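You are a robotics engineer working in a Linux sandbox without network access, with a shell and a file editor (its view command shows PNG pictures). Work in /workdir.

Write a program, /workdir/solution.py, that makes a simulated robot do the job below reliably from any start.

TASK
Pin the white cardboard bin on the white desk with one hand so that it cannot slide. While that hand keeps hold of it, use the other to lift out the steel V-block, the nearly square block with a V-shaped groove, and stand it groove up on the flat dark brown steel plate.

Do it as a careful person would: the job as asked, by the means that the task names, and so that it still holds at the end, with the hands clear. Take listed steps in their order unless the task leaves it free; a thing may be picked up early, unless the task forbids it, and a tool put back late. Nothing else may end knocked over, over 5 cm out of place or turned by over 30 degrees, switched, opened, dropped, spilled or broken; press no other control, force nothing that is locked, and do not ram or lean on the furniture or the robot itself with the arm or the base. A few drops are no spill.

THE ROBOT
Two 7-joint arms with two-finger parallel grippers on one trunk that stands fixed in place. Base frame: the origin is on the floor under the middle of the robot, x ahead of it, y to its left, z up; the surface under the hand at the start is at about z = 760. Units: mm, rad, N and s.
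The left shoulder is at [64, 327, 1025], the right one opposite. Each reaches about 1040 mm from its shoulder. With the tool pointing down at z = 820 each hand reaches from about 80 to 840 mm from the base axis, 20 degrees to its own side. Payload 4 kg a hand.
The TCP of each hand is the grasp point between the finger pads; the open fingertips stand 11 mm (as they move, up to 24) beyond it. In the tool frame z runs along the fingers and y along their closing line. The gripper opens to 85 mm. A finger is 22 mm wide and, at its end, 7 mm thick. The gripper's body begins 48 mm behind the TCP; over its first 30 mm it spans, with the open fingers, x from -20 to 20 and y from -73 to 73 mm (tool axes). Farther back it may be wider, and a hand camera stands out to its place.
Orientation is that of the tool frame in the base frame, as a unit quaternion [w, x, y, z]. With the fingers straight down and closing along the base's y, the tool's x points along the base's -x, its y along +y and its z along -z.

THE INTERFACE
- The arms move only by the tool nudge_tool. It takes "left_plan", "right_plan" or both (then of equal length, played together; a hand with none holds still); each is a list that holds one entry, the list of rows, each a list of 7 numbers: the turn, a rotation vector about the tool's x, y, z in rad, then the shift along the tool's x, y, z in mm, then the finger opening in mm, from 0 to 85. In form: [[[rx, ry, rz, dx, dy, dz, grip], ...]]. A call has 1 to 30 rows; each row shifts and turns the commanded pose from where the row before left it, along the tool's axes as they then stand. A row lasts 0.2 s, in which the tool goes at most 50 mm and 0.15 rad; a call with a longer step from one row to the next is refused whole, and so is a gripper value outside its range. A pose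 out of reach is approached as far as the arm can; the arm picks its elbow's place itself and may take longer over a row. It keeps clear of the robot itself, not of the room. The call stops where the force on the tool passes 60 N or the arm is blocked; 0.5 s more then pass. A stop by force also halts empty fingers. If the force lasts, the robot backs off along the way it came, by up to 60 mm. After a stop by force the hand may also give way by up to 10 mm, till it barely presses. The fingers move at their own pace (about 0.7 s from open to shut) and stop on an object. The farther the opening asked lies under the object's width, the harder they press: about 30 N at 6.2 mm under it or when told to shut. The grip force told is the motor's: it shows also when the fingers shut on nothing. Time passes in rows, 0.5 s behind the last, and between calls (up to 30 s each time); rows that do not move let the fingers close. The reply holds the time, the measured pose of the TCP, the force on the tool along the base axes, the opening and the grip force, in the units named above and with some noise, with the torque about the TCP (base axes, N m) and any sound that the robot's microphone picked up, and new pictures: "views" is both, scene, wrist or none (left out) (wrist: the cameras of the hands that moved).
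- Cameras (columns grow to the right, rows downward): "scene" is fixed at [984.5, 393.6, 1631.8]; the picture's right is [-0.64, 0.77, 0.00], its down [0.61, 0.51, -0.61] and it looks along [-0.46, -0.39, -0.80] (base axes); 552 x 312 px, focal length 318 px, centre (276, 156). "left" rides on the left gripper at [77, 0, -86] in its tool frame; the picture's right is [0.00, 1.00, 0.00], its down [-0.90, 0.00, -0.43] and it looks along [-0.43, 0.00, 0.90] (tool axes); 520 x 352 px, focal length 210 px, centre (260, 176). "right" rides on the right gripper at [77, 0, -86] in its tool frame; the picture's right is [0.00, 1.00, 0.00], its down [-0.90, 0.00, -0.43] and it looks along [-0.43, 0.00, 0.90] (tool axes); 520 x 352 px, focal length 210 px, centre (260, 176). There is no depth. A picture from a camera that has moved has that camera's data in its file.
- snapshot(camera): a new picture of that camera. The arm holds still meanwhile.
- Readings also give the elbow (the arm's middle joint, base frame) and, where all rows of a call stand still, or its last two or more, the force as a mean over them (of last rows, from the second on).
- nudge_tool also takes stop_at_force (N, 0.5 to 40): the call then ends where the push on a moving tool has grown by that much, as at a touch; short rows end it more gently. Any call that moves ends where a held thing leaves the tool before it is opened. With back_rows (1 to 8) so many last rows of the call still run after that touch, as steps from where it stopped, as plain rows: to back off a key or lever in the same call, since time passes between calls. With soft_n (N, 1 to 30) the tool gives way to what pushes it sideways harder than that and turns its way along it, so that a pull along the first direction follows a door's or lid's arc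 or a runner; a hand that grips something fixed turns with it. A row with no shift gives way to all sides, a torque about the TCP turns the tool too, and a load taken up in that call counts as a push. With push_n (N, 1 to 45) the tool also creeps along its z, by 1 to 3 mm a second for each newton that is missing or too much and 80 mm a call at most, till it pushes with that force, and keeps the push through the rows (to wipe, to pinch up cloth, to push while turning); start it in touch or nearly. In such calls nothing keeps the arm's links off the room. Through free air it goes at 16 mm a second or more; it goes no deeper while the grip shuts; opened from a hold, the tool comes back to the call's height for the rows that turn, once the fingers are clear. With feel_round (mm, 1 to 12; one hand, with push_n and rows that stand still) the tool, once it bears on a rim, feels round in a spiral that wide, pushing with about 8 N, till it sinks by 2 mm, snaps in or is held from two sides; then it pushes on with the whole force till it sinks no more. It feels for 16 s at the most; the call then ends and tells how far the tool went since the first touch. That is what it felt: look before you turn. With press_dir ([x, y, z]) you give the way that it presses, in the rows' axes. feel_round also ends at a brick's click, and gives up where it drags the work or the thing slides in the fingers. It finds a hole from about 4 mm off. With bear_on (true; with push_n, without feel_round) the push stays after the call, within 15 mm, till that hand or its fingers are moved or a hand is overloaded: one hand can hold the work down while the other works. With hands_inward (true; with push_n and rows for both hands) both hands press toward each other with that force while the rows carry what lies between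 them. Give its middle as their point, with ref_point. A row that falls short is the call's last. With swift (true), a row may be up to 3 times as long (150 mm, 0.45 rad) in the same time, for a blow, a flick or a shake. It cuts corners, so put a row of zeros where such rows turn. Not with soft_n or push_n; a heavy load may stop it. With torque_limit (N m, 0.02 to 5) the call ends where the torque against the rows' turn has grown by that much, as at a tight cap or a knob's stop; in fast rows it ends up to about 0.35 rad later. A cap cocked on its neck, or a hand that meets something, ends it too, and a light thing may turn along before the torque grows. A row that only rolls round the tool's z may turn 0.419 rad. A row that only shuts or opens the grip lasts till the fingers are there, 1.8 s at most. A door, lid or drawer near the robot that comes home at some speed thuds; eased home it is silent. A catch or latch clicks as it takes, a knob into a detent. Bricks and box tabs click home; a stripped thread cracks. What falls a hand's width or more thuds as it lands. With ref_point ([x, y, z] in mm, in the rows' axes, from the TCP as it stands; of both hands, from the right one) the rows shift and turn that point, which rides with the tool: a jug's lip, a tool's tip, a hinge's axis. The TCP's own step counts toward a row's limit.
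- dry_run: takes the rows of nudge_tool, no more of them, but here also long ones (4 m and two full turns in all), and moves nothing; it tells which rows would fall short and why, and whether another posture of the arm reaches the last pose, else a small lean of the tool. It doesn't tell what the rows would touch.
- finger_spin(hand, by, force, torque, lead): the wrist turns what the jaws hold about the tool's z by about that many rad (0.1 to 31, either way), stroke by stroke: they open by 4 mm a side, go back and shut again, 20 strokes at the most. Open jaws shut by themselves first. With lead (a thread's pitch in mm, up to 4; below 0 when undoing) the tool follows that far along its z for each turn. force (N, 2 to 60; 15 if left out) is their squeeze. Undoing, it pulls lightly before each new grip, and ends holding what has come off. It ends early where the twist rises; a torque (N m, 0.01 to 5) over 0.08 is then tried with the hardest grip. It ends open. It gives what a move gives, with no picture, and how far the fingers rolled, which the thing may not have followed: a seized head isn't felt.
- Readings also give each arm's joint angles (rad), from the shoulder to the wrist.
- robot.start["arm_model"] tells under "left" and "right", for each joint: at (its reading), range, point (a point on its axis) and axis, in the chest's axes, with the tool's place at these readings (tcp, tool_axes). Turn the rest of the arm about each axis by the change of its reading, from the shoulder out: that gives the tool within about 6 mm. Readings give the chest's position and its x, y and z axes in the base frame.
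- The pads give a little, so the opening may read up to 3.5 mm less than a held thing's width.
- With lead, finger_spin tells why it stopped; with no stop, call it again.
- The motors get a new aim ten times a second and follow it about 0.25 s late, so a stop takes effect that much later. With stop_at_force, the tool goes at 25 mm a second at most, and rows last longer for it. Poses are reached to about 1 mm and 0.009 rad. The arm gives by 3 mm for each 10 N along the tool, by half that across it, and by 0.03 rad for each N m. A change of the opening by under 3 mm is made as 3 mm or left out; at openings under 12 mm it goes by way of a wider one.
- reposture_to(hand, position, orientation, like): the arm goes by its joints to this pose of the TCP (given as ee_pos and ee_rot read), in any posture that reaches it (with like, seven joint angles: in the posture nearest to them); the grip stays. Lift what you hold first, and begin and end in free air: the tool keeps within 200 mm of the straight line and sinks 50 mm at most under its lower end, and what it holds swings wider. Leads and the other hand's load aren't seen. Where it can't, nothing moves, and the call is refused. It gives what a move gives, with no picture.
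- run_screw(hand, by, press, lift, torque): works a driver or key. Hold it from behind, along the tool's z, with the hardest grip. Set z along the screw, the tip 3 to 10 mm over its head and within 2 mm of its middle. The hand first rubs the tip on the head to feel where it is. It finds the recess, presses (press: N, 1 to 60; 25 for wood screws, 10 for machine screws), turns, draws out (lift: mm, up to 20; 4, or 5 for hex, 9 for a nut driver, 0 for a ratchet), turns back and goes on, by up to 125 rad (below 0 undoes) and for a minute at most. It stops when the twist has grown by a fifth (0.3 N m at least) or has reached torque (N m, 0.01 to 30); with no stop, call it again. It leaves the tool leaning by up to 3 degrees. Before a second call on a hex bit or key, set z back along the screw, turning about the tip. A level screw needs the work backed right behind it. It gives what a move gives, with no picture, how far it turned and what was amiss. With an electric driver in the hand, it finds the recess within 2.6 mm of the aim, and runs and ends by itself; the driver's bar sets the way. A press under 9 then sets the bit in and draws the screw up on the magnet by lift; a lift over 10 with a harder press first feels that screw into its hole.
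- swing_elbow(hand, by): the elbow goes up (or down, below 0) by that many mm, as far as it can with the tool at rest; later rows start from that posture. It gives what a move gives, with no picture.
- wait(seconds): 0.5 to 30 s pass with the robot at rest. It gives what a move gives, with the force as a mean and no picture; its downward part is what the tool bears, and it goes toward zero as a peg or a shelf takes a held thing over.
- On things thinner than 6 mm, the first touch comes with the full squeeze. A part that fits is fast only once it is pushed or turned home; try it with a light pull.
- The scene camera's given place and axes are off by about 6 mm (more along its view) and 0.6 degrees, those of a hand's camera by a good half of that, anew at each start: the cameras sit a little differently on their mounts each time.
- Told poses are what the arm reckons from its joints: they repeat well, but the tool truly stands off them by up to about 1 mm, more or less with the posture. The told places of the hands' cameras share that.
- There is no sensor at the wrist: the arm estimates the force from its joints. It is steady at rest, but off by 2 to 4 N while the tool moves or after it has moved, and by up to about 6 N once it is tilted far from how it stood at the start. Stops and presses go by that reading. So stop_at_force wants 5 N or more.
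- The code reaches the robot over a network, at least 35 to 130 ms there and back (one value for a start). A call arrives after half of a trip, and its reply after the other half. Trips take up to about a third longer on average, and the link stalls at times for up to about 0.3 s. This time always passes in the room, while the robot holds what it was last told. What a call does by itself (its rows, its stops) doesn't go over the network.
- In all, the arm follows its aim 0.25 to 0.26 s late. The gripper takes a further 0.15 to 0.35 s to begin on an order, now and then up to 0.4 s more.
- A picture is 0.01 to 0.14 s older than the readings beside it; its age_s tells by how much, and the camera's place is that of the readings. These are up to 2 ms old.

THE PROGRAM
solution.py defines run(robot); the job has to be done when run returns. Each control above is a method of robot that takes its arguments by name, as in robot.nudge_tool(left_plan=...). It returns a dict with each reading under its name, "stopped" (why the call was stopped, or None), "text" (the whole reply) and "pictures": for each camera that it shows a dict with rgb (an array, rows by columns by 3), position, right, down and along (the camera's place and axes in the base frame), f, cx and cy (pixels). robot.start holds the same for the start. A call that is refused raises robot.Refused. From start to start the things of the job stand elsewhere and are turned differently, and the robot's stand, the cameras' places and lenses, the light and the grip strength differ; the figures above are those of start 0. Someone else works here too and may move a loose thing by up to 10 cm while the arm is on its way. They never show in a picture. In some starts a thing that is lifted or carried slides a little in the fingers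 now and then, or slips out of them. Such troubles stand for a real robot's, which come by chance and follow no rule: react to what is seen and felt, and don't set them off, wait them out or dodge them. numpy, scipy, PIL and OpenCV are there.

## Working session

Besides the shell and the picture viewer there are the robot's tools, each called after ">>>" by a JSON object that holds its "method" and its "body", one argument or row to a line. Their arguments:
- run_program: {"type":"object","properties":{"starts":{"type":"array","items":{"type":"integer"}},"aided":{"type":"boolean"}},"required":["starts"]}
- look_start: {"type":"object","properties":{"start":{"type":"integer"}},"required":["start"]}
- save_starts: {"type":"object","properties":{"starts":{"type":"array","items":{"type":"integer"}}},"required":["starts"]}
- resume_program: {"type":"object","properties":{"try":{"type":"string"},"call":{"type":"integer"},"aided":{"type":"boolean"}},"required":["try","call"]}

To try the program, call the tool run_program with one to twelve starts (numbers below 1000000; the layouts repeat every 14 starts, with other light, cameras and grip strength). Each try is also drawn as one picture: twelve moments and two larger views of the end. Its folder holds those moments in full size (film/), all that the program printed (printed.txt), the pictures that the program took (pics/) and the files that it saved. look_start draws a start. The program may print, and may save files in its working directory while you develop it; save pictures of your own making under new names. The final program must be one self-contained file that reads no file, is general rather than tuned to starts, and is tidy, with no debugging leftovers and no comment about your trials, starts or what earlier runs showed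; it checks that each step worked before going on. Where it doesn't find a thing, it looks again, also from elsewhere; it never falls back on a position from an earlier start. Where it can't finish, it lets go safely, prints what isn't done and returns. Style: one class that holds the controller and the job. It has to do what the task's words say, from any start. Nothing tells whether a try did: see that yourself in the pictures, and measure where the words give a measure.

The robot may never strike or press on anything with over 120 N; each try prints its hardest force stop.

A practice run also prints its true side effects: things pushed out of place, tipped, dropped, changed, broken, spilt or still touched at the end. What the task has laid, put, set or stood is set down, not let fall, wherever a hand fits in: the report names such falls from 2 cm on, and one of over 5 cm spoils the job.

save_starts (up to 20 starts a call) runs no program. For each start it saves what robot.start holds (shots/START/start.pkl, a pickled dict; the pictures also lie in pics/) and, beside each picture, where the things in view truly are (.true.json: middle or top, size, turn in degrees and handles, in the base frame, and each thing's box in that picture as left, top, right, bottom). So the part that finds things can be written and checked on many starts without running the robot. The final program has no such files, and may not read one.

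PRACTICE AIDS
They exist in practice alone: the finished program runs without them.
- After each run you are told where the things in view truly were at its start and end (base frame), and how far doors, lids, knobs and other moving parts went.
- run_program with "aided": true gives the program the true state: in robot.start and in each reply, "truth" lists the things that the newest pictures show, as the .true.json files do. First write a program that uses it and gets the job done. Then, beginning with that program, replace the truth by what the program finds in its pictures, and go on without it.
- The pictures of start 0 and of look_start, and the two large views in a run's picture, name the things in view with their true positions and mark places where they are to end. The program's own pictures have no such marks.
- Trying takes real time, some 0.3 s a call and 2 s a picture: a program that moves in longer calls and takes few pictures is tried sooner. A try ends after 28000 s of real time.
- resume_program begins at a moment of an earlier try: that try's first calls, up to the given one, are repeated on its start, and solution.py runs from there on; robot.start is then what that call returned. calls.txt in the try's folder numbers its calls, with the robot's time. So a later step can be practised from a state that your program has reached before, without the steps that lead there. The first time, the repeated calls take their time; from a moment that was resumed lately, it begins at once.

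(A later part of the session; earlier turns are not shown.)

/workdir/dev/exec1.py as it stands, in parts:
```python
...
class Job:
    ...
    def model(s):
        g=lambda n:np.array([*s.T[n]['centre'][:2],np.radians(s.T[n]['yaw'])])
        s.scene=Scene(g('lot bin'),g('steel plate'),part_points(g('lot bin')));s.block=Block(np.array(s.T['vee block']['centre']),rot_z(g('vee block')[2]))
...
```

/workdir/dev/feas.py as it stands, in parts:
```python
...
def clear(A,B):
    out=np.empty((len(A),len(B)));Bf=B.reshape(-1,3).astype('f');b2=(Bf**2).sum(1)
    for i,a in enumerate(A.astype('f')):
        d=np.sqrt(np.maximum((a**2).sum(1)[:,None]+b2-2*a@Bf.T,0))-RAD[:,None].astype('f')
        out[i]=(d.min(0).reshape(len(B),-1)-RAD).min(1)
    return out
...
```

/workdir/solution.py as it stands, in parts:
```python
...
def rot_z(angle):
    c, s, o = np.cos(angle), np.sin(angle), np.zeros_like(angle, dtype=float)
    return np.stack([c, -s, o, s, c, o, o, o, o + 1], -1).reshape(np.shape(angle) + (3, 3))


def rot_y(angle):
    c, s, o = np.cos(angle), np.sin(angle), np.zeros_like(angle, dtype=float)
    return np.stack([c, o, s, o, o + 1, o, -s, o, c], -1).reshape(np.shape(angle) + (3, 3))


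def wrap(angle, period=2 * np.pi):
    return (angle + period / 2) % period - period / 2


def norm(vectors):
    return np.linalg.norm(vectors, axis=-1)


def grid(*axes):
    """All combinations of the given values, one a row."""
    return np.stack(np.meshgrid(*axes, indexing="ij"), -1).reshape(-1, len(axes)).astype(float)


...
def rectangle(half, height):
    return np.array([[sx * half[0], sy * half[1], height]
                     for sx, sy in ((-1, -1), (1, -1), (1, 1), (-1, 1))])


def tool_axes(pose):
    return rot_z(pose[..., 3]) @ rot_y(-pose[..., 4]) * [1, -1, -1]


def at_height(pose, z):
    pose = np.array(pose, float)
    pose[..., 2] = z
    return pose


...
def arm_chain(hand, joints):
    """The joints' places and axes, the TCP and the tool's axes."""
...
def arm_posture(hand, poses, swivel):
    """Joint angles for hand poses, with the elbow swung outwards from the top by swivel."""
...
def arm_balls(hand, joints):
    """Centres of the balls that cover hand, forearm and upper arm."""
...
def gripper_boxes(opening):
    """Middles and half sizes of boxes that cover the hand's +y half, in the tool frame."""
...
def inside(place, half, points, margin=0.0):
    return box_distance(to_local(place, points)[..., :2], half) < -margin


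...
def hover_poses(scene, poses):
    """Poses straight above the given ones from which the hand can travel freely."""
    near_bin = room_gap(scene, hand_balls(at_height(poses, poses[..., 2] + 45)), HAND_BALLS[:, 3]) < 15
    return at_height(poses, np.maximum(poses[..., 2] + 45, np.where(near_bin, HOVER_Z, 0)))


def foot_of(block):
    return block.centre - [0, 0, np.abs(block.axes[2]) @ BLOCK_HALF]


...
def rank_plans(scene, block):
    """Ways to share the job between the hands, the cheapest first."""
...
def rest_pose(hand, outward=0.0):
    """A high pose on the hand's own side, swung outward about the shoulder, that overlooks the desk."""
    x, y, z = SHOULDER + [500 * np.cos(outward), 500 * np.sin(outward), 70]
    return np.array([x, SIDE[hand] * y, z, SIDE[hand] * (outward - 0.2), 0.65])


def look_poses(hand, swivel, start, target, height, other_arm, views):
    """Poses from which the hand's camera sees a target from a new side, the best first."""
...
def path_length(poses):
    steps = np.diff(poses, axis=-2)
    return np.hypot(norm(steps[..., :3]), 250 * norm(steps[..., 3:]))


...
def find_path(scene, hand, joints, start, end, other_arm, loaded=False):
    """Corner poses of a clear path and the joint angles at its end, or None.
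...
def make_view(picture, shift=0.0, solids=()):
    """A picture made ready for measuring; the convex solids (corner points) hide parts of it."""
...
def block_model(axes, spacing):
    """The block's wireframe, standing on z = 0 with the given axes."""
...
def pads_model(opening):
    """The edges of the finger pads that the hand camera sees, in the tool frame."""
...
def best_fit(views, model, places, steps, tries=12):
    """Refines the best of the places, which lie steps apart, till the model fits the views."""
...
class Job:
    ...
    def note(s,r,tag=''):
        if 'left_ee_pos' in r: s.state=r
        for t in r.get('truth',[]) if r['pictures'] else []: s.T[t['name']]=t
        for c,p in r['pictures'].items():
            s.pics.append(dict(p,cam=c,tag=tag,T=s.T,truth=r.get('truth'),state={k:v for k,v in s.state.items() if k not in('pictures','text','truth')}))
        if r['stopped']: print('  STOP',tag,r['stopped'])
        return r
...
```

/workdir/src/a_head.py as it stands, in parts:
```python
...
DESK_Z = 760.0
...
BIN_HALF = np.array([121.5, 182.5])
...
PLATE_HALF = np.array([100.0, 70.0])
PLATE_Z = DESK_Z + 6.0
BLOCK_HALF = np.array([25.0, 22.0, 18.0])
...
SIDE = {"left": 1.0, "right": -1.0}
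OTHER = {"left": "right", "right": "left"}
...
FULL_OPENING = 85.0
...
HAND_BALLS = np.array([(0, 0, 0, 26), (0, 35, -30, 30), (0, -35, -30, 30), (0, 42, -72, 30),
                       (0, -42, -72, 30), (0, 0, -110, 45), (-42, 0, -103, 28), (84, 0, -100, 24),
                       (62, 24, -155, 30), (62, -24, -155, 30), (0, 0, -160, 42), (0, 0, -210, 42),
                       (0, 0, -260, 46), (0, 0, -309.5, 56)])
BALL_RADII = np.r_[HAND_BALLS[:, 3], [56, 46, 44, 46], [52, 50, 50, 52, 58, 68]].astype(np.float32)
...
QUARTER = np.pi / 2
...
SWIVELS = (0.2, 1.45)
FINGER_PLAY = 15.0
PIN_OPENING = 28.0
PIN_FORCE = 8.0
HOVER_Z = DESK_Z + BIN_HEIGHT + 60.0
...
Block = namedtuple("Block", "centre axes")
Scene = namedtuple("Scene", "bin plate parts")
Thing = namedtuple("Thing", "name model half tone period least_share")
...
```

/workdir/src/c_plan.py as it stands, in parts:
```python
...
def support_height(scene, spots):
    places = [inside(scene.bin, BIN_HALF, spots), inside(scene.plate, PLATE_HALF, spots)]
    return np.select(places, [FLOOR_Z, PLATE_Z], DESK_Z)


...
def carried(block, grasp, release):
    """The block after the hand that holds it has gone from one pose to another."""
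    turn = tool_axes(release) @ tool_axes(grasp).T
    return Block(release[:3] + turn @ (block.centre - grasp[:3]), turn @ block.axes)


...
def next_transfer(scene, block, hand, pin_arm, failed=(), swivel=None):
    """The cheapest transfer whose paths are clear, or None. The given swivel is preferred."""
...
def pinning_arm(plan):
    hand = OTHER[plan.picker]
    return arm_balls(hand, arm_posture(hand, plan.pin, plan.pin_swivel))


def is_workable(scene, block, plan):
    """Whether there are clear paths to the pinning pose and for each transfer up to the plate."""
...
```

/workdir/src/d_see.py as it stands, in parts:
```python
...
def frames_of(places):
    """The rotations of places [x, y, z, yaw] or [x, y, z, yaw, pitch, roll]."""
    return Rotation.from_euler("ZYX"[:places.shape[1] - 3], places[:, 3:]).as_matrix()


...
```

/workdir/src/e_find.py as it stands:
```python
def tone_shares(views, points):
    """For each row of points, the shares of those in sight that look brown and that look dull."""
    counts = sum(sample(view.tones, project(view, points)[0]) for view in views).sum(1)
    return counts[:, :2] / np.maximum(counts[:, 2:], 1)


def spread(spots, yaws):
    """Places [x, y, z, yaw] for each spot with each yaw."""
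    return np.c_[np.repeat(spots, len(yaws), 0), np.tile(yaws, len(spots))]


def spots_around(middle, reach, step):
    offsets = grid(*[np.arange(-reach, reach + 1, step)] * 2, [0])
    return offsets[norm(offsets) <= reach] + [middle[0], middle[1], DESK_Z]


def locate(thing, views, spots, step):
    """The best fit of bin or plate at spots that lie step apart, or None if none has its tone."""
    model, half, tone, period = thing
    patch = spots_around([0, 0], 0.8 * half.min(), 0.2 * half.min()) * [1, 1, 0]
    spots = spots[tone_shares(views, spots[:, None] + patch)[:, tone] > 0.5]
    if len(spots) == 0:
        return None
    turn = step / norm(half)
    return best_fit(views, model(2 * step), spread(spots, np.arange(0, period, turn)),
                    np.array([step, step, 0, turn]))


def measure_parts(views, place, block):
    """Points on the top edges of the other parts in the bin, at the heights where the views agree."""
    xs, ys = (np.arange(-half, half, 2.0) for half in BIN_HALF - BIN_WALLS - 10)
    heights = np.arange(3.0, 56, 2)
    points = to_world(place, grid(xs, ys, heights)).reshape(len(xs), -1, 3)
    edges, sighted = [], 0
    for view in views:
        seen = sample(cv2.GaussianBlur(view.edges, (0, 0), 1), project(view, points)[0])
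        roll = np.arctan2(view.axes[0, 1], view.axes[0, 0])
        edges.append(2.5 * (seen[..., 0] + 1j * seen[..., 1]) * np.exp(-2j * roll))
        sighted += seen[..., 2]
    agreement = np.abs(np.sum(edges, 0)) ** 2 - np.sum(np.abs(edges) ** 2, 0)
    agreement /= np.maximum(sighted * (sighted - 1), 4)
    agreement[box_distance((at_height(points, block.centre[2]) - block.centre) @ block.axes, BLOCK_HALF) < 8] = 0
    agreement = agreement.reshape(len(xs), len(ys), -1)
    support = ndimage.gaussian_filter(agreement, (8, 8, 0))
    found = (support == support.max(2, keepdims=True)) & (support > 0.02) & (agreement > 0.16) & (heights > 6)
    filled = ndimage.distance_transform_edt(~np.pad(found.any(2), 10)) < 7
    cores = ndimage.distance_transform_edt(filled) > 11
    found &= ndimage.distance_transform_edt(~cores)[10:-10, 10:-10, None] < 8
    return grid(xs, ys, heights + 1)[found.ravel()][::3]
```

```bash
cd /workdir && python - <<'E'
def sub(f,a,b,n=1):
    s=open(f).read();assert a in s,(f,a);open(f,'w').write(s.replace(a,b,n))
def between(f,a,b,new):
    s=open(f).read();i=s.index(a);j=s.index(b,i) if b else len(s);open(f,'w').write(s[:i]+new+s[j:])
f='src/e_find.py'
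between(f,'def locate(','def measure_parts','''def locate(thing, views, spots, step):
    """The best fit of bin or plate at spots that lie step apart, or None if none has its tone."""
    patch = spots_around([0, 0], 0.8 * thing.half.min(), 0.2 * thing.half.min()) * [1, 1, 0]
    spots = spots[tone_shares(views, spots[:, None] + patch)[:, thing.tone] > 0.45]
    if len(spots) == 0:
        return None
    turn = step / norm(thing.half)
    return best_fit(views, thing.model(2 * step), spread(spots, np.arange(0, thing.period, turn)),
                    np.array([step, step, 0, turn]))


def relocate(thing, views, place, reach):
    """The best fit of bin or plate within reach of a known place."""
    turn = 3 / norm(thing.half)
    places = spread(spots_around(place, reach, 3), place[2] + turn * np.arange(-reach, reach + 1, 3) / 3)
    return best_fit(views, thing.model(10), places, np.array([3, 3, 0, turn]))


def fit_block(views, axes, places, steps):
    """The best fit of a block with the given axes at one of the places, and that block."""
    rough = best_fit(views, block_model(axes, 9), places, np.array(steps))
    start = np.r_[rough.place, 0, 0][None, :len(steps)]
    fit = best_fit(views, block_model(axes, 4), start, np.array(steps) / 3)
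    return fit, Block(fit.place[:3], frames_of(fit.place[None])[0] @ axes)


def locate_block(views, scene, spots):
    """The block lying flat on any of its faces at one of the spots, or None if that isn't clear."""
    fits = []
    for axes in RESTING_AXES:
        centres = at_height(spots, support_height(scene, spots) + np.abs(axes[2]) @ BLOCK_HALF)
        yaws = np.radians(np.arange(0, 180 if abs(axes[2, 2]) > 0.5 else 360, 10))
        fits.append(fit_block(views, axes, spread(centres, yaws), [5, 5, 0, 0.175]))
    (best, block), (second, _) = sorted(fits, key=lambda pair: -pair[0].evidence)[:2]
    return block if best.share > 0.42 and best.evidence > max(second.evidence, 30) + 50 else None


def confirm_block(views, block):
    """The block measured anew, or None if it isn't seen close to where it is expected."""
    places = grid(*[np.arange(-12, 13, 4)] * 2, [0], np.arange(-0.3, 0.31, 0.15)) + [*block.centre, 0]
    fit, seen = fit_block(views, block.axes, places, [4, 4, 0, 0.15])
    return seen if fit.share > 0.36 and fit.evidence > 15 else None


''')
sub(f,'''    start = np.r_[rough.place, 0, 0][None, :len(steps)]
    fit = best_fit(views, block_model(axes, 4), start,''','''    fit = best_fit(views, block_model(axes, 4), rough.place[None],''')
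sub(f,'def tone_shares','''BIN = Thing("bin", bin_model, BIN_HALF, 0, 2 * np.pi, 0.28)
PLATE = Thing("plate", plate_model, PLATE_HALF, 1, np.pi, 0.42)
RESTING_AXES = [np.eye(3), rot_y(QUARTER), rot_y(QUARTER) @ rot_z(QUARTER), rot_y(np.pi)]


def tone_shares''')
E
cat > src/f_job.py <<'E'
# ---------------------------------------------------------------- the controller and the job

class Job:
    """Drives both arms. A step that goes wrong raises RuntimeError, and the job is begun afresh."""

    def __init__(self, robot):
        self.robot = robot
        self.state = robot.start
        self.grip = dict.fromkeys(SIDE, FULL_OPENING)
        self.swivel = dict.fromkeys(SIDE)
        self.camera_error = dict.fromkeys(SIDE, np.zeros(3))
        self.scene = Scene(None, None, None)
        self.block = None
        self.pinner = None
        self.failed = []

    def run(self):
        trouble = None
        for _ in range(5):
            try:
                self.get_ready()
                self.survey()
                self.pin_bin(self.choose_plan())
                self.move_block(OTHER[self.pinner])
                print("The V-block stands groove up on the plate.")
                return
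            except (RuntimeError, self.robot.Refused) as error:
                trouble = error
                print(f"Letting go, because {trouble}.")
            finally:
                self.let_go()
        print(f"Not done: the V-block has not been stood groove up on the plate, because {trouble}.")

    # Readings and pictures.

    def frame(self, hand):
        axes = Rotation.from_quat(np.roll(self.state[f"{hand}_ee_rot"], -1)).as_matrix()
        return np.array(self.state[f"{hand}_ee_pos"]), axes

    def pose(self, hand):
        tcp, axes = self.frame(hand)
        return np.r_[tcp, np.arctan2(axes[0, 1], -axes[1, 1]), np.arctan2(axes[2, 0], -axes[2, 2])]

    def joints(self, hand):
        return np.array(self.state[f"{hand}_joint angles"])

    def opening(self, hand):
        return self.state[f"{hand}_opening"]

    def other_arm(self, hand):
        return arm_balls(OTHER[hand], self.joints(OTHER[hand]))

    def holds_block(self, hand):
        return self.grip[hand] == 0 and self.opening(hand) > 30

    def view(self, camera, picture=None):
        """A camera's picture, a new one unless given, with the robot itself masked out."""
        picture = picture or self.robot.snapshot(camera=camera)["pictures"][camera]
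        cube, solids = grid(*[[-1, 1]] * 3), []
        for hand in SIDE:
            tcp, axes = self.frame(hand)
            middles, halves = gripper_boxes(self.opening(hand))
            corners = middles[:, None] + halves[:, None] * cube
            solids += list(tcp + np.vstack([corners, corners * [1, -1, 1]]) @ axes.T)
            if hand != camera:
                limbs = arm_balls(hand, self.joints(hand))[:, None] + 0.8 * BALL_RADII[:, None, None] * cube
                solids += list(limbs[len(HAND_BALLS) - 3:])
        shift = -self.frame(camera)[1] @ self.camera_error[camera] if camera in SIDE else 0.0
        return make_view(picture, shift, solids)

    # Motions.

    def play(self, hand, steps, **options):
        """Runs steps (turn and shift) with the present grip; True if nothing stopped them."""
        rows = np.c_[steps, np.full(len(steps), self.grip[hand])].tolist()
        for first in range(0, len(rows), 30):
            self.state = self.robot.nudge_tool(**{f"{hand}_plan": [rows[first:first + 30]]}, **options)
            if self.state["stopped"]:
                return False
        return True

    def move(self, hand, corners, stride=35.0, **options):
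        """Moves through one or more poses, stride mm a row; True if nothing stopped the hand."""
        corners = np.vstack([self.pose(hand), corners])
        turn = corners[1, 3] - corners[0, 3]
        corners[1:, 3] += wrap(turn) - turn
        (tcp, axes), steps = self.frame(hand), []
        for start, end, length in zip(corners, corners[1:], path_length(corners)):
            for pose in np.linspace(start, end, int(length / stride) + 2)[1:]:
                turn = Rotation.from_matrix(axes.T @ tool_axes(pose)).as_rotvec()
                turn *= min(1, 0.149 / (norm(turn) + 1e-9))
                steps.append(np.r_[turn, (pose[:3] - tcp) @ axes])
                tcp, axes = pose[:3], axes @ Rotation.from_rotvec(turn).as_matrix()
        return self.play(hand, steps, **options)

    def set_grip(self, hand, opening):
        opening = min(opening, FULL_OPENING)
        if opening != self.grip[hand]:
            self.grip[hand] = opening
            self.play(hand, np.zeros((1, 6)))

    def path_to(self, hand, end, loaded=False):
        return find_path(self.scene, hand, self.joints(hand), self.pose(hand), end, self.other_arm(hand), loaded)

    def travel(self, hand, *ends):
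        """Takes the empty hand through free air to the first of the poses that it has a path to."""
        for end in ends:
            if norm(self.pose(hand)[:3] - end[:3]) < 3 and norm(wrap(self.pose(hand)[3:] - end[3:])) < 0.03:
                return
            path = self.path_to(hand, end)
            if path is not None:
                if not self.move(hand, path):
                    raise RuntimeError(f"the {hand} arm was stopped on its way")
                return
        raise RuntimeError(f"the {hand} arm has no clear path")

    def rise(self, hand):
        """Lifts the hand straight up, out of the bin if it is in there."""
        pose = self.pose(hand)
        if pose[2] < HOVER_Z - 5:
            self.move(hand, at_height(pose, min(hover_poses(self.scene, pose)[2], HOVER_Z)), 15)

    def take_posture(self, hand, pose, swivel):
        turn = np.roll(Rotation.from_matrix(tool_axes(pose)).as_quat(), 1)
        self.state = self.robot.reposture_to(hand=hand, position=pose[:3].tolist(), orientation=turn.tolist(),
                                             like=arm_posture(hand, pose, swivel).tolist())
        if self.state["stopped"]:
            raise RuntimeError(f"the {hand} arm was stopped on its way")
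        self.swivel[hand] = swivel

    def rest(self, hand, swivel, other_arm=None):
        """Parks the hand out of the other arm's way, with the elbow at the given swivel."""
        pose = rest_pose(hand, other_arm)
        self.travel(hand, pose)
        if np.abs(wrap(arm_posture(hand, pose, swivel) - self.joints(hand))).max() > 0.1:
            self.take_posture(hand, pose, swivel)

    def settle_elbow(self, hand):
        """Brings an elbow that is meant to be swung out back to its height, which paths let drift."""
        joints = arm_posture(hand, self.pose(hand), self.swivel[hand])
        lack = arm_chain(hand, joints)[0][3, 2] - self.state[f"{hand}_elbow"][2]
        if self.swivel[hand] == SWIVELS[1] and abs(lack) > 12:
            self.state = self.robot.swing_elbow(hand=hand, by=float(lack))

    def look_at(self, hand, spot, height, views=()):
        """A view of a spot on the desk from above, from another side than the given views."""
        self.travel(hand, *look_poses(hand, self.swivel[hand], self.pose(hand), np.r_[spot[:2], DESK_Z],
                                      height, self.other_arm(hand), views))
        return self.view(hand)

    # Finding the things.

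    def get_ready(self):
        """Raises both hands over the desk, and calibrates their cameras on their own finger pads."""
        def in_tool_frame(hand):
            (tcp, axes), view = self.frame(hand), make_view(self.robot.snapshot(camera=hand)["pictures"][hand])
            return view._replace(origin=(view.origin - tcp) @ axes, axes=axes.T @ view.axes)

        for hand in SIDE:
            if self.swivel[hand] is None:
                views = [in_tool_frame(hand)]
                self.take_posture(hand, rest_pose(hand), SWIVELS[1])
                views.append(in_tool_frame(hand))
                offsets = grid(*[np.arange(-10.5, 11, 1.5)] * 3, [0])
                fit = best_fit(views, pads_model(self.opening(hand)), offsets, np.array([1.5, 1.5, 1.5, 0]))
                self.camera_error[hand] = fit.place[:3]
            self.rest(hand, SWIVELS[1])

    def find(self, thing, overview):
        """Looks at the likeliest spots in turn; returns the thing's place, the hand and its view."""
        spots, views = grid(np.arange(250, 1101, 18), np.arange(-540, 541, 18), [DESK_Z]), []
        for elsewhere in grid([750, 450], [0, 300, -300]):
            rough = locate(thing, overview + views, spots, 18)
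            spot = rough.place if rough and rough.share > 0.2 else elsewhere
            hand = "left" if spot[1] > 0 else "right"
            self.travel(OTHER[hand], rest_pose(OTHER[hand]))
            for _ in range(2):
                views.append(self.look_at(hand, spot, 380, views))
                fit = locate(thing, views[-1:], spots_around(spot, 120, 10), 10)
                if fit and fit.share > thing.least_share:
                    return fit.place[[0, 1, 3]], hand, views[-1]
            spots = spots[norm(spots[:, :2] - spot[:2]) > 80]
        raise RuntimeError(f"the {thing.name} was not found")

    def find_block(self, hand, spot, reach, views):
        """Adds views of a spot till the block is clearly seen within reach of it; None if it isn't."""
        while True:
            block = len(views) > 1 and locate_block(views, self.scene, spots_around(spot, reach, 5))
            if block or len(views) > 4:
                return block
            views.append(self.look_at(hand, spot, 270, views))

    def survey(self):
        """Finds plate, bin and block, and measures what else lies in the bin."""
        overview = [self.view(camera) for camera in ("scene", *SIDE)]
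        plate = self.find(PLATE, overview)[0]
        place, hand, first = self.find(BIN, overview)
        views = [first]
        for _ in range(3):
            views.append(self.look_at(hand, place, 310, views[1:]))
        self.scene = Scene(relocate(BIN, views, place, 9).place[[0, 1, 3]], plate, None)
        block = self.find_block(hand, place, 185, views)
        for spot in ([self.block.centre] if self.block else []) + [plate, (plate + place) / 2]:
            if block is None:
                hand = "left" if spot[1] > 0 else "right"
                self.travel(OTHER[hand], rest_pose(OTHER[hand]))
                block = self.find_block(hand, spot, 185, [])
        if block is None:
            raise RuntimeError("the V-block was not found")
        self.block = block
        self.scene = self.scene._replace(parts=measure_parts(views, self.scene.bin, block))

    def choose_plan(self):
        for plan in rank_plans(self.scene, self.block):
            if is_workable(self.scene, self.block, plan):
                return plan
        raise RuntimeError("the hands can't reach bin, block and plate together")

    # Pinning the bin.

    def pin_bin(self, plan):
        """Pinches the rim of a wall and presses the bin down on the desk."""
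        hand = OTHER[plan.picker]
        self.rest(hand, plan.pin_swivel)
        self.rest(plan.picker, SWIVELS[1], pinning_arm(plan))
        self.pinner = hand
        self.travel(hand, at_height(plan.pin, HOVER_Z))
        self.settle_elbow(hand)
        if relocate(BIN, [self.view(hand)], self.scene.bin, 3).share < 0.2:
            raise RuntimeError("the bin is no longer where it was")
        self.set_grip(hand, PIN_OPENING)
        if not self.move(hand, plan.pin, stop_at_force=TOUCH_FORCE):
            raise RuntimeError("the hand met something on its way to the bin's rim")
        self.set_grip(hand, 0)
        self.play(hand, np.zeros((4, 6)), push_n=PIN_FORCE, bear_on=True,
                  press_dir=(-self.frame(hand)[1][2]).tolist())
        self.check_pin()

    def check_pin(self):
        if not 1 < self.opening(self.pinner) < 12:
            raise RuntimeError("the bin's wall is not between the fingers")

    # Moving the block.

    def move_block(self, hand):
        """Grips the block and moves it, as often as it takes, till it is seen standing on the plate."""
        for _ in range(16):
            transfer = next_transfer(self.scene, self.block, hand, self.other_arm(hand), self.failed,
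                                     self.swivel[hand])
            if transfer is None:
                raise RuntimeError("the V-block is out of the free hand's reach")
            set_down = False
            if not self.grasp(hand, transfer):
                self.failed.append(transfer)
            elif transfer.kind == "slide":
                self.slide(hand, transfer)
            else:
                set_down = self.carry(hand, transfer)
            self.release(hand)
            self.follow_block(hand, set_down)
            if set_down and self.stands_on_plate():
                return
        raise RuntimeError("the V-block could not be brought to the plate")

    def grasp(self, hand, transfer):
        """Aims anew from above the block, then grips it; True if it is between the fingers."""
        if transfer.swivel != self.swivel[hand]:
            self.rest(hand, transfer.swivel, self.other_arm(hand))
        self.travel(hand, hover_poses(self.scene, transfer.grasp))
        self.settle_elbow(hand)
        seen = confirm_block([self.view(hand)], self.block)
        if seen is None:
            raise RuntimeError("the V-block is no longer where it was")
        turn = seen.axes @ self.block.axes.T
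        grasp = np.r_[seen.centre + turn @ (transfer.grasp[:3] - self.block.centre),
                      transfer.grasp[3:] + [np.arctan2(turn[1, 0], turn[0, 0]), 0]]
        self.block = seen
        self.check_pin()
        self.set_grip(hand, transfer.width + FINGER_PLAY)
        self.move(hand, [at_height(grasp, self.pose(hand)[2]), at_height(grasp, grasp[2] + 45)], 15)
        if not self.move(hand, grasp, stop_at_force=TOUCH_FORCE) and self.pose(hand)[2] > grasp[2] + 6:
            return False
        self.set_grip(hand, 0)
        return 2 * BLOCK_HALF[1] - 5 < self.opening(hand) < transfer.width + 3

    def shift_block(self, hand, corners, stride, **options):
        """Moves the hand and keeps track of the block in it; True if nothing stopped the hand."""
        start = self.pose(hand)
        free = self.move(hand, corners, stride, **options)
        self.block = carried(self.block, start, self.pose(hand))
        return free

    def slide(self, hand, transfer):
        """Slides the block over its support, then turns it there."""
        corners = np.tile(self.pose(hand), (4, 1))
        corners[:3, 2] += 1
        corners[1:, :2] = transfer.release[:2]
        corners[2:, 3] += wrap(transfer.release[3] - corners[0, 3])
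        if not self.shift_block(hand, corners, 8):
            self.failed.append(transfer)

    def carry(self, hand, transfer):
        """Lifts the block, carries it over and sets it down; False if it didn't get there."""
        start = self.pose(hand)
        if not (self.shift_block(hand, hover_poses(self.scene, start), 15) and self.holds_block(hand)):
            return False
        path = self.path_to(hand, hover_poses(self.scene, transfer.release), True)
        if path is None:
            self.failed.append(transfer)
            return False
        if not (self.shift_block(hand, path, 25) and self.holds_block(hand)):
            return False
        if transfer.kind == "place" and relocate(PLATE, [self.view(hand)], self.scene.plate, 6).share < 0.3:
            self.shift_block(hand, path[::-1], 25)
            raise RuntimeError("the plate is no longer where it was")
        return self.set_down(hand, transfer.release)

    def set_down(self, hand, pose):
        """Lowers the block to a pose, and on till it is felt to rest; True if it is still held then."""
        below = at_height(pose, pose[2] - 14)
        return not self.shift_block(hand, below, 3, stop_at_force=TOUCH_FORCE) and self.holds_block(hand)

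    def release(self, hand):
        """Opens the hand, once what it holds is resting, and lifts it clear."""
        if self.holds_block(hand) and foot_of(self.block)[2] > PLATE_Z + 25:
            self.set_down(hand, at_height(self.pose(hand), DESK_Z + 30))
        if self.holds_block(hand) or hand == self.pinner:
            self.set_grip(hand, max(PIN_OPENING, self.opening(hand) + FINGER_PLAY))
        self.rise(hand)
        self.set_grip(hand, FULL_OPENING)

    def follow_block(self, hand, set_down):
        """Finds the block again where the hand has left or lost it."""
        views = [self.view(hand)]
        block = self.find_block(hand, self.block.centre, 40 if set_down else 130, views)
        if block is None:
            raise RuntimeError("the V-block was lost from sight")
        self.block = block
        fit = locate(PLATE, views, spots_around(self.scene.plate, 120, 10), 10) if set_down else None
        if fit and fit.share > PLATE.least_share and fit.evidence > 100:
            self.scene = self.scene._replace(plate=fit.place[[0, 1, 3]])

    def stands_on_plate(self):
        corners = self.block.centre + rectangle(BLOCK_HALF, 0) @ self.block.axes.T
        return self.block.axes[2, 2] > 0.99 and inside(self.scene.plate, PLATE_HALF, corners).all()

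    def let_go(self):
        """Frees the block and then the bin, and parks both hands."""
        for hand in sorted(SIDE, key=lambda each: each == self.pinner):
            try:
                self.release(hand)
                self.travel(hand, rest_pose(hand, self.other_arm(hand)))
            except (RuntimeError, self.robot.Refused) as error:
                print(f"The {hand} hand stays where it is, because {error}.")
        self.pinner = None


def run(robot):
    Job(robot).run()
E
cat > dev/wrap.py <<'E'

# ======== development wrapper: logs steps, pictures and truth; the job itself never sees the truth
import builtins,pickle,time,traceback,functools
_LOG=open('log.txt','w');_PICS=[];_T={};_TAG=['start'];_J=[None]
np.set_printoptions(precision=1,suppress=True,linewidth=200)
def log(*a): builtins.print('%5.0f'%_J[0].state['time_s'],*a,file=_LOG,flush=True)
def print(*a): builtins.print(*a);log('PRINT',*a)
def P(p): return np.r_[p[:3],np.degrees(p[3:])].round().astype(int).tolist()
class Spy:
    def __init__(s,r): s.r=r;s.start=r.start;s.Refused=r.Refused
    def __getattr__(s,n):
        def call(**k):
            r=getattr(s.r,n)(**k);st=r if 'left_ee_pos' in r else _J[0].state
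            for t in r.get('truth',[]) if r['pictures'] else []:
                m=t['name'];o=_T.get(m)
                if m in('lot bin','vee block','steel plate'):
                    if o and (norm(np.subtract(o['centre'],t['centre']))>1.5 or abs(o['yaw']-t['yaw'])>1): log('  ~',m,o['centre'],o['yaw'],'->',t['centre'],t['yaw'],t['tilt'])
                    _T[m]=t
            for c,p in r['pictures'].items():
                _PICS.append(dict(p,cam=c,tag=_TAG[-1],T=dict(_T),truth=r.get('truth'),err=_J[0].camera_error.get(c),scene=tuple(_J[0].scene),block=_J[0].block and tuple(_J[0].block),state={k:v for k,v in st.items() if k not in('pictures','text','truth')}))
            if r['stopped']: log('  STOP',_TAG[-1],r['stopped'].replace('the force on the tool changed by as much as was asked','touch').split('; the commanded')[0],[r[h+'_ee_pos'] for h in SIDE if h+'_plan' in k])
            if r.get('heard'): log('  HEARD',r['heard'])
            r.pop('truth',None);return r
        return call
def berr(b):
    t=_T.get('vee block')
    if not b: return b
    up=b.axes[2].round(2).tolist();yaw=np.degrees(np.arctan2(b.axes[1,0],b.axes[0,0]))
    return f'{b.centre} up {up}'+(f' err {b.centre-t["centre"]} {wrap(yaw-t["yaw"],180):.0f} true tilt {t["tilt"]}' if t else '')
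def perr(p,n): t=_T.get(n);return np.r_[p[:2]-t['centre'][:2],wrap(np.degrees(p[2])-t['yaw'],360 if n=='lot bin' else 180)] if t else p
def spy(owner,name,after=None,tag=False):
    f=getattr(Job,name) if owner else globals()[name]
    def g(*a,**k):
        if tag: _TAG.append(name)
        try: r=f(*a,**k)
        finally:
            if tag: _TAG.pop()
        if after:
            x=after(r,*a)
            if x is not None: log(name,*x)
        return r
    setattr(Job,name,g) if owner else globals().__setitem__(name,g)
def hs(s,h): return P(s.pose(h)),'F',s.state[h+'_ft_force'],'open',s.opening(h),'otherF',s.state[OTHER[h]+'_ft_force']
def miss(r,s,h,c,*a):
    e=s.pose(h)-np.atleast_2d(c)[-1];e[3]=wrap(e[3])
    if r and (norm(e[:3])>3.5 or norm(e[3:])>.035): return 'MISS',_TAG[-1],h,P(e)
spy(1,'get_ready',lambda r,s:s.camera_error.values(),1)
spy(1,'survey',lambda r,s:(perr(s.scene.bin,'lot bin'),perr(s.scene.plate,'steel plate'),berr(s.block),len(s.scene.parts)),1)
spy(1,'choose_plan',lambda p,s:(round(p.cost,1),p.picker,P(p.pin),p.pin_swivel))
spy(1,'pin_bin',lambda r,s,p:hs(s,s.pinner),1)
spy(1,'grasp',lambda r,s,h,t:(r,*hs(s,h)),1)
spy(1,'carry',lambda r,s,h,t:(r,*hs(s,h)),1)
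spy(1,'slide',lambda r,s,h,t:hs(s,h),1)
spy(1,'follow_block',lambda r,s,*a:(berr(s.block),),1)
spy(1,'let_go',None,1);spy(1,'release',None,1);spy(1,'move',miss)
spy(0,'next_transfer',lambda t,*a:None if len(a)<5 else (t,) if t is None else (t.kind,round(t.cost,1),t.swivel,P(t.grasp),P(t.release),round(t.width)))
spy(0,'is_workable',lambda r,sc,b,p:None if r else ('NO',round(p.cost,1)))
spy(0,'find_path',lambda r,sc,h,q,a,b,*x:('NONE',h,P(a),P(b)) if r is None else None)
for _n in 'locate','relocate': spy(0,_n,lambda f,t,v,*a:(t.name,len(v),f and '%.0f/%.2f'%f[1:]))
_F=[]
spy(0,'fit_block',lambda r,*a:_F.append('%.0f/%.2f'%r[0][1:]))
def _fl(r,v,*a): x=(len(v),*_F,berr(r));_F.clear();return x
for _n in 'locate_block','confirm_block': spy(0,_n,_fl)
def run(robot):
    j=_J[0]=Job(Spy(robot));t=time.process_time()
    try: j.run();_TAG.append('end');j.view('scene')
    except Exception: print('EXC',traceback.format_exc())
    log('cpu',round(time.process_time()-t))
    pickle.dump(_PICS,open('pics.pkl','wb'))
E
sed -i 's/^PIN_FORCE = 8.0/PIN_FORCE = 8.0\nTOUCH_FORCE = 10.0/' src/a_head.py
cat > dev/build.sh <<'E'
#!/bin/bash
cd /workdir
cat src/[a-f]_*.py "$@" > solution.py && python -c "import ast;ast.parse(open('solution.py').read())"
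E
sed -i '1i import os;os.environ["OMP_NUM_THREADS"]=os.environ["OPENBLAS_NUM_THREADS"]="1"' dev/env.py
dev/build.sh dev/wrap.py; wc -l solution.py; df -h /workdir | tail -1
```

```text
1270 solution.py
/dev/vda        252G  2.6G   79G   4% /
```

>>> {"method": "run_program", "body": {
  "starts": [12,13,2,3],
  "aided": true
}}

```text
start 12: the program ran to its end; ended at 119 s after 52 calls; force stops 0; side effects: none; picture: runs/014_start12/film.png
truly, at the start (base frame, mm): lot bin middle [661.0, 201.0, 805.0], turned -87.0 degrees; vee block middle [601.0, 144.0, 781.0], turned -154.0 degrees; steel plate middle [754.0, -208.0, 763.0], turned 140.0 degrees; strap clamp middle [558.0, 206.0, 771.0], turned 10.0 degrees; chuck jaw middle [570.0, 273.0, 781.0], turned -22.0 degrees; shop towel middle [466.0, -415.0, 764.0], its own corners [[347.0, -334.0, 761.0], [346.0, -341.0, 762.0], [353.0, -340.0, 764.0], [358.0, -336.0, 765.0]], 27% lying open
truly, at the end (base frame, mm): lot bin middle [661.0, 200.0, 805.0], turned -87.0 degrees; vee block middle [753.0, -206.0, 784.0], turned 30.0 degrees; steel plate middle [754.0, -208.0, 763.0], turned 140.0 degrees; chuck jaw middle [571.0, 272.0, 781.0], turned -22.0 degrees; strap clamp middle [558.0, 206.0, 771.0], turned 10.0 degrees; shop towel middle [466.0, -415.0, 764.0], its own corners [[347.0, -334.0, 761.0], [346.0, -341.0, 762.0], [353.0, -340.0, 764.0], [358.0, -336.0, 765.0]], 27% lying open; chuck jaw middle [725.0, 280.0, 781.0], turned 168.0 degrees; strap clamp middle [748.0, 138.0, 771.0], turned 19.0 degrees
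The V-block stands groove up on the plate.

start 13: the program ran to its end; ended at 128 s after 51 calls; force stops 0; side effects: none; picture: runs/014_start13/film.png
truly, at the start (base frame, mm): lot bin middle [787.0, 153.0, 805.0], turned 19.0 degrees; vee block middle [859.0, 112.0, 781.0], turned -47.0 degrees; steel plate middle [366.0, -205.0, 763.0], turned 153.0 degrees; shop towel middle [466.0, -416.0, 764.0], its own corners [[347.0, -334.0, 761.0], [346.0, -341.0, 762.0], [353.0, -340.0, 764.0], [358.0, -336.0, 765.0]], 27% lying open; chuck jaw middle [693.0, 191.0, 781.0], turned -85.0 degrees
truly, at the end (base frame, mm): lot bin middle [788.0, 153.0, 805.0], turned 20.0 degrees; vee block middle [365.0, -206.0, 784.0], turned -61.0 degrees; steel plate middle [366.0, -205.0, 763.0], turned 153.0 degrees; shop towel middle [466.0, -416.0, 764.0], its own corners [[347.0, -334.0, 761.0], [346.0, -341.0, 762.0], [353.0, -340.0, 764.0], [358.0, -336.0, 765.0]], 27% lying open; chuck jaw middle [693.0, 191.0, 781.0], turned -85.0 degrees; strap clamp middle [822.0, 254.0, 771.0], turned 126.0 degrees
The V-block stands groove up on the plate.

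start 2: the program ran to its end; ended at 161 s after 65 calls; force stops 0; side effects: none; picture: runs/014_start2/film.png
truly, at the start (base frame, mm): lot bin middle [751.0, 289.0, 805.0], turned 51.0 degrees; vee block middle [834.0, 292.0, 781.0], turned -15.0 degrees; steel plate middle [843.0, -150.0, 763.0], turned -148.0 degrees; chuck jaw middle [651.0, 271.0, 781.0], turned -53.0 degrees; strap clamp middle [727.0, 393.0, 771.0], turned 158.0 degrees
truly, at the end (base frame, mm): lot bin middle [751.0, 289.0, 805.0], turned 51.0 degrees; vee block middle [789.0, -156.0, 784.0], turned -45.0 degrees; steel plate middle [843.0, -150.0, 763.0], turned -148.0 degrees; strap clamp middle [728.0, 393.0, 771.0], turned 158.0 degrees; chuck jaw middle [651.0, 271.0, 781.0], turned -53.0 degrees; shop towel middle [766.0, -366.0, 764.0], its own corners [[647.0, -284.0, 761.0], [646.0, -291.0, 762.0], [653.0, -290.0, 764.0], [658.0, -286.0, 765.0]], 27% lying open
The V-block stands groove up on the plate.

start 3: the program ran to its end; ended at 174 s after 66 calls; force stops 0; side effects: none; picture: runs/014_start3/film.png
truly, at the start (base frame, mm): lot bin middle [794.0, 258.0, 805.0], turned -142.0 degrees; vee block middle [713.0, 273.0, 781.0], turned 152.0 degrees; steel plate middle [772.0, -282.0, 763.0], turned 50.0 degrees; strap clamp middle [738.0, 345.0, 771.0], turned -44.0 degrees; chuck jaw middle [799.0, 374.0, 781.0], turned -77.0 degrees; shop towel middle [516.0, -366.0, 764.0], its own corners [[397.0, -284.0, 761.0], [396.0, -291.0, 762.0], [403.0, -290.0, 764.0], [408.0, -286.0, 765.0]], 27% lying open; strap clamp middle [794.0, 151.0, 771.0], turned -35.0 degrees
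truly, at the end (base frame, mm): lot bin middle [796.0, 257.0, 805.0], turned -141.0 degrees; vee block middle [721.0, -306.0, 784.0], turned 135.0 degrees; steel plate middle [772.0, -282.0, 763.0], turned 50.0 degrees; shop towel middle [516.0, -366.0, 764.0], its own corners [[397.0, -284.0, 761.0], [396.0, -291.0, 762.0], [403.0, -290.0, 764.0], [408.0, -286.0, 765.0]], 27% lying open; strap clamp middle [739.0, 344.0, 771.0], turned -44.0 degrees; chuck jaw middle [800.0, 373.0, 781.0], turned -76.0 degrees; strap clamp middle [796.0, 151.0, 771.0], turned -35.0 degrees
The V-block stands groove up on the plate.
```

```bash
cd /workdir && for s in 2 3 13; do echo == $s; cat runs/014_start$s/log.txt; done
```

```text
== 2
   19 get_ready [ 0.8 -3.  -4.5] [-1.1 -0.7  0.6]
   19 locate plate 3 811/0.73
   23 locate plate 1 383/0.86
   23 locate bin 3 775/0.44
   30 locate bin 1 579/0.53
   38 relocate bin 4 1769/0.50
   38 locate_block 4 263/0.47 -45/0.06 -15/0.29 71/0.37 [832.9 292.2 781. ] up [0.0, 0.0, 1.0] err [-1.1  0.2  0. ] -0 true tilt 0
   38 survey [-0.5  0.1  0.2] [-0.5  3.2 -0.1] [832.9 292.2 781. ] up [0.0, 0.0, 1.0] err [-1.1  0.2  0. ] -0 true tilt 0 453
   38 choose_plan 14.4 left [575, 358, 852, 51, 60] 1.45
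   69 move MISS pin_bin right [3, 0, 0, 0, 0]
   70 relocate bin 1 336/0.58
   77 pin_bin [576, 358, 852, 51, 60] F [-3.5, -5.8, 7.5] open 6.1 otherF [0.5, -0.4, 0.0]
   77 next_transfer slide 9.1 0.2 [830, 292, 796, -4, 25] [830, 290, 796, 45, 25] 50
   88 confirm_block 1 92/0.60 [833.7 292.  781. ] up [0.0, 0.0, 1.0] err [-0.3  0.   0. ] -1 true tilt 0
   96 grasp True [830, 292, 797, -4, 25] F [-0.1, 0.7, 1.2] open 44.1 otherF [-3.2, -4.7, 8.2]
  102 slide [830, 290, 798, 45, 25] F [-2.5, 1.1, 4.0] open 44.1 otherF [-2.1, -3.0, 6.7]
  107   ~ vee block [834.0, 292.0, 781.0] -15.0 -> [833.0, 293.0, 781.0] 45.0 0
  110 locate_block 2 215/0.63 -9/0.28 33/0.38 69/0.47 [833.  293.2 781. ] up [0.0, 0.0, 1.0] err [-0.   0.2  0. ] -0 true tilt 0
  110 follow_block [833.  293.2 781. ] up [0.0, 0.0, 1.0] err [-0.   0.2  0. ] -0 true tilt 0
  110 next_transfer place 5.3 0.2 [829, 290, 791, 45, 40] [785, -151, 794, -45, 40] 44
  118 confirm_block 1 106/0.63 [833.5 292.1 781. ] up [0.0, 0.0, 1.0] err [ 0.5 -0.9  0. ] -1 true tilt 0
  126 grasp True [829, 288, 792, 44, 40] F [2.1, 1.4, 1.8] open 44.1 otherF [-2.1, -2.6, 7.7]
  135   ~ vee block [833.0, 293.0, 781.0] 45.0 -> [788.0, -156.0, 828.0] -45.0 0
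  135 relocate plate 1 154/0.62
  135   STOP carry stopped in row 19 (left hand): touch [[784.0, -150.9, 794.6]]
  139 carry True [784, -151, 795, -45, 40] F [0.3, 0.5, -0.2] open 44.1 otherF [-1.8, -2.1, 7.9]
  143   ~ vee block [788.0, -156.0, 828.0] -45.0 -> [789.0, -156.0, 784.0] -45.0 0
  146 locate_block 2 241/0.64 -28/0.24 -15/0.26 73/0.46 [ 788.8 -154.9  784. ] up [0.0, 0.0, 1.0] err [-0.2  1.1  0. ] 0 true tilt 0
  146 locate plate 2 377/0.60
  146 follow_block [ 788.8 -154.9  784. ] up [0.0, 0.0, 1.0] err [-0.2  1.1  0. ] 0 true tilt 0
  146 PRINT The V-block stands groove up on the plate.
  161 cpu 39
== 3
   22 get_ready [ 1.4 -1.5 -2.9] [-0.3  1.2  6.5]
   22 locate plate 3 593/0.65
   25 locate plate 1 434/0.93
   25 locate bin 3 605/0.41
   33 locate bin 1 851/0.63
   42 relocate bin 4 2377/0.59
   42 locate_block 4 413/0.59 -16/0.09 32/0.33 133/0.44 [713.3 273.3 781. ] up [0.0, 0.0, 1.0] err [0.3 0.3 0. ] -1 true tilt 0
   42 survey [ 1.2 -0.5  0.2] [ 1.   0.4 -0.3] [713.3 273.3 781. ] up [0.0, 0.0, 1.0] err [0.3 0.3 0. ] -1 true tilt 0 450
   42 choose_plan 10.0 left [840, 64, 852, 38, 40] 0.2
   78 move MISS pin_bin right [3, -2, 2, -1, 0]
   78 relocate bin 1 430/0.63
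   86 pin_bin [838, 65, 852, 38, 40] F [-6.6, -1.4, 7.7] open 6.1 otherF [-0.1, 0.4, -0.2]
   86 next_transfer slide 8.3 1.45 [713, 272, 795, 61, 10] [764, 246, 795, 45, 10] 50
   95 confirm_block 1 104/0.60 [713.2 273.8 781. ] up [0.0, 0.0, 1.0] err [0.2 0.8 0. ] -0 true tilt 0
  102 grasp True [712, 272, 795, 62, 10] F [0.3, -1.6, 1.0] open 50.0 otherF [-5.3, -0.8, 6.5]
  107 slide [764, 245, 795, 45, 10] F [0.2, -1.1, 0.2] open 50.0 otherF [-5.0, -1.5, 7.6]
  112   ~ vee block [713.0, 273.0, 781.0] 152.0 -> [766.0, 246.0, 781.0] 135.0 0
  115 locate_block 2 188/0.56 -22/0.26 49/0.40 73/0.45 [766.1 246.8 781. ] up [0.0, 0.0, 1.0] err [0.1 0.8 0. ] -0 true tilt 0
  115 follow_block [766.1 246.8 781. ] up [0.0, 0.0, 1.0] err [0.1 0.8 0. ] -0 true tilt 0
  115 next_transfer place 5.3 1.45 [761, 252, 788, -45, 60] [719, -301, 791, -45, 60] 44
  126 confirm_block 1 99/0.67 [766.8 245.5 781. ] up [0.0, 0.0, 1.0] err [ 0.8 -0.5  0. ] -0 true tilt 0
  134 grasp True [762, 250, 788, -45, 60] F [1.2, 0.5, -1.0] open 44.1 otherF [-2.5, 0.6, 8.8]
  146 move MISS carry left [-3, -1, 3, 0, 0]
  146   ~ vee block [766.0, 246.0, 781.0] 135.0 -> [719.0, -306.0, 832.0] 134.0 1
  146 relocate plate 1 201/0.86
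  146   STOP carry stopped in row 21 (left hand): touch [[718.2, -301.4, 790.1]]
  151 carry True [718, -301, 790, -45, 60] F [-1.7, 0.6, -1.5] open 44.1 otherF [-1.1, 1.2, 8.0]
  156   ~ vee block [719.0, -306.0, 832.0] 134.0 -> [721.0, -306.0, 784.0] 135.0 0
  159 locate_block 2 136/0.51 -26/0.24 13/0.33 -2/0.30 [ 721.6 -305.4  784. ] up [0.0, 0.0, 1.0] err [0.6 0.6 0. ] 0 true tilt 0
  159 locate plate 2 521/0.81
  159 follow_block [ 721.6 -305.4  784. ] up [0.0, 0.0, 1.0] err [0.6 0.6 0. ] 0 true tilt 0
  159 PRINT The V-block stands groove up on the plate.
  168 move MISS release right [-2, 4, -2, 0, 0]
  174 cpu 43
== 13
   22 get_ready [-0.5 -3.4 -0.3] [ 1.3 -0.6 -1.9]
   22 locate plate 3 279/0.61
   26 locate plate 1 287/0.72
   26 locate bin 3 584/0.39
   33 locate bin 1 914/0.63
   41 relocate bin 4 2540/0.56
   41 locate_block 4 429/0.58 -114/0.19 47/0.35 101/0.40 [861.6 112.7 781. ] up [0.0, 0.0, 1.0] err [2.6 0.7 0. ] -0 true tilt 0
   41 survey [1.8 1.8 0.8] [-0.7 -2.   0. ] [861.6 112.7 781. ] up [0.0, 0.0, 1.0] err [2.6 0.7 0. ] -0 true tilt 0 453
   41 choose_plan 2.2 left [771, -43, 808, -160, -20] 1.45
   66 relocate bin 1 371/0.59
   75 pin_bin [770, -43, 808, -160, -20] F [-3.0, -4.0, 8.9] open 6.7 otherF [-0.9, -0.8, -1.4]
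   75 next_transfer place 0.4 1.45 [858, 116, 792, -47, 35] [363, -203, 795, -60, 35] 44
   82 confirm_block 1 132/0.72 [859.9 112.6 781. ] up [0.0, 0.0, 1.0] err [0.9 0.6 0. ] 1 true tilt 0
   90 grasp True [856, 116, 792, -46, 35] F [-0.5, 0.1, 1.9] open 44.0 otherF [-2.9, -3.6, 8.7]
   99   ~ vee block [859.0, 112.0, 781.0] -47.0 -> [364.0, -205.0, 828.0] -61.0 0
   99 relocate plate 1 229/0.94
   99   STOP carry stopped in row 18 (left hand): touch [[363.8, -202.7, 794.7]]
  104 carry True [364, -203, 795, -60, 35] F [0.6, 0.8, -2.7] open 44.0 otherF [-2.1, -3.0, 6.9]
  108   ~ vee block [364.0, -205.0, 828.0] -61.0 -> [365.0, -206.0, 784.0] -61.0 0
  110 locate_block 2 192/0.57 -36/0.22 -12/0.27 42/0.39 [ 366.7 -206.8  784. ] up [0.0, 0.0, 1.0] err [ 1.7 -0.8  0. ] 1 true tilt 0
  110 locate plate 2 574/0.87
  110 follow_block [ 366.7 -206.8  784. ] up [0.0, 0.0, 1.0] err [ 1.7 -0.8  0. ] 1 true tilt 0
  110 PRINT The V-block stands groove up on the plate.
  128 cpu 24
```

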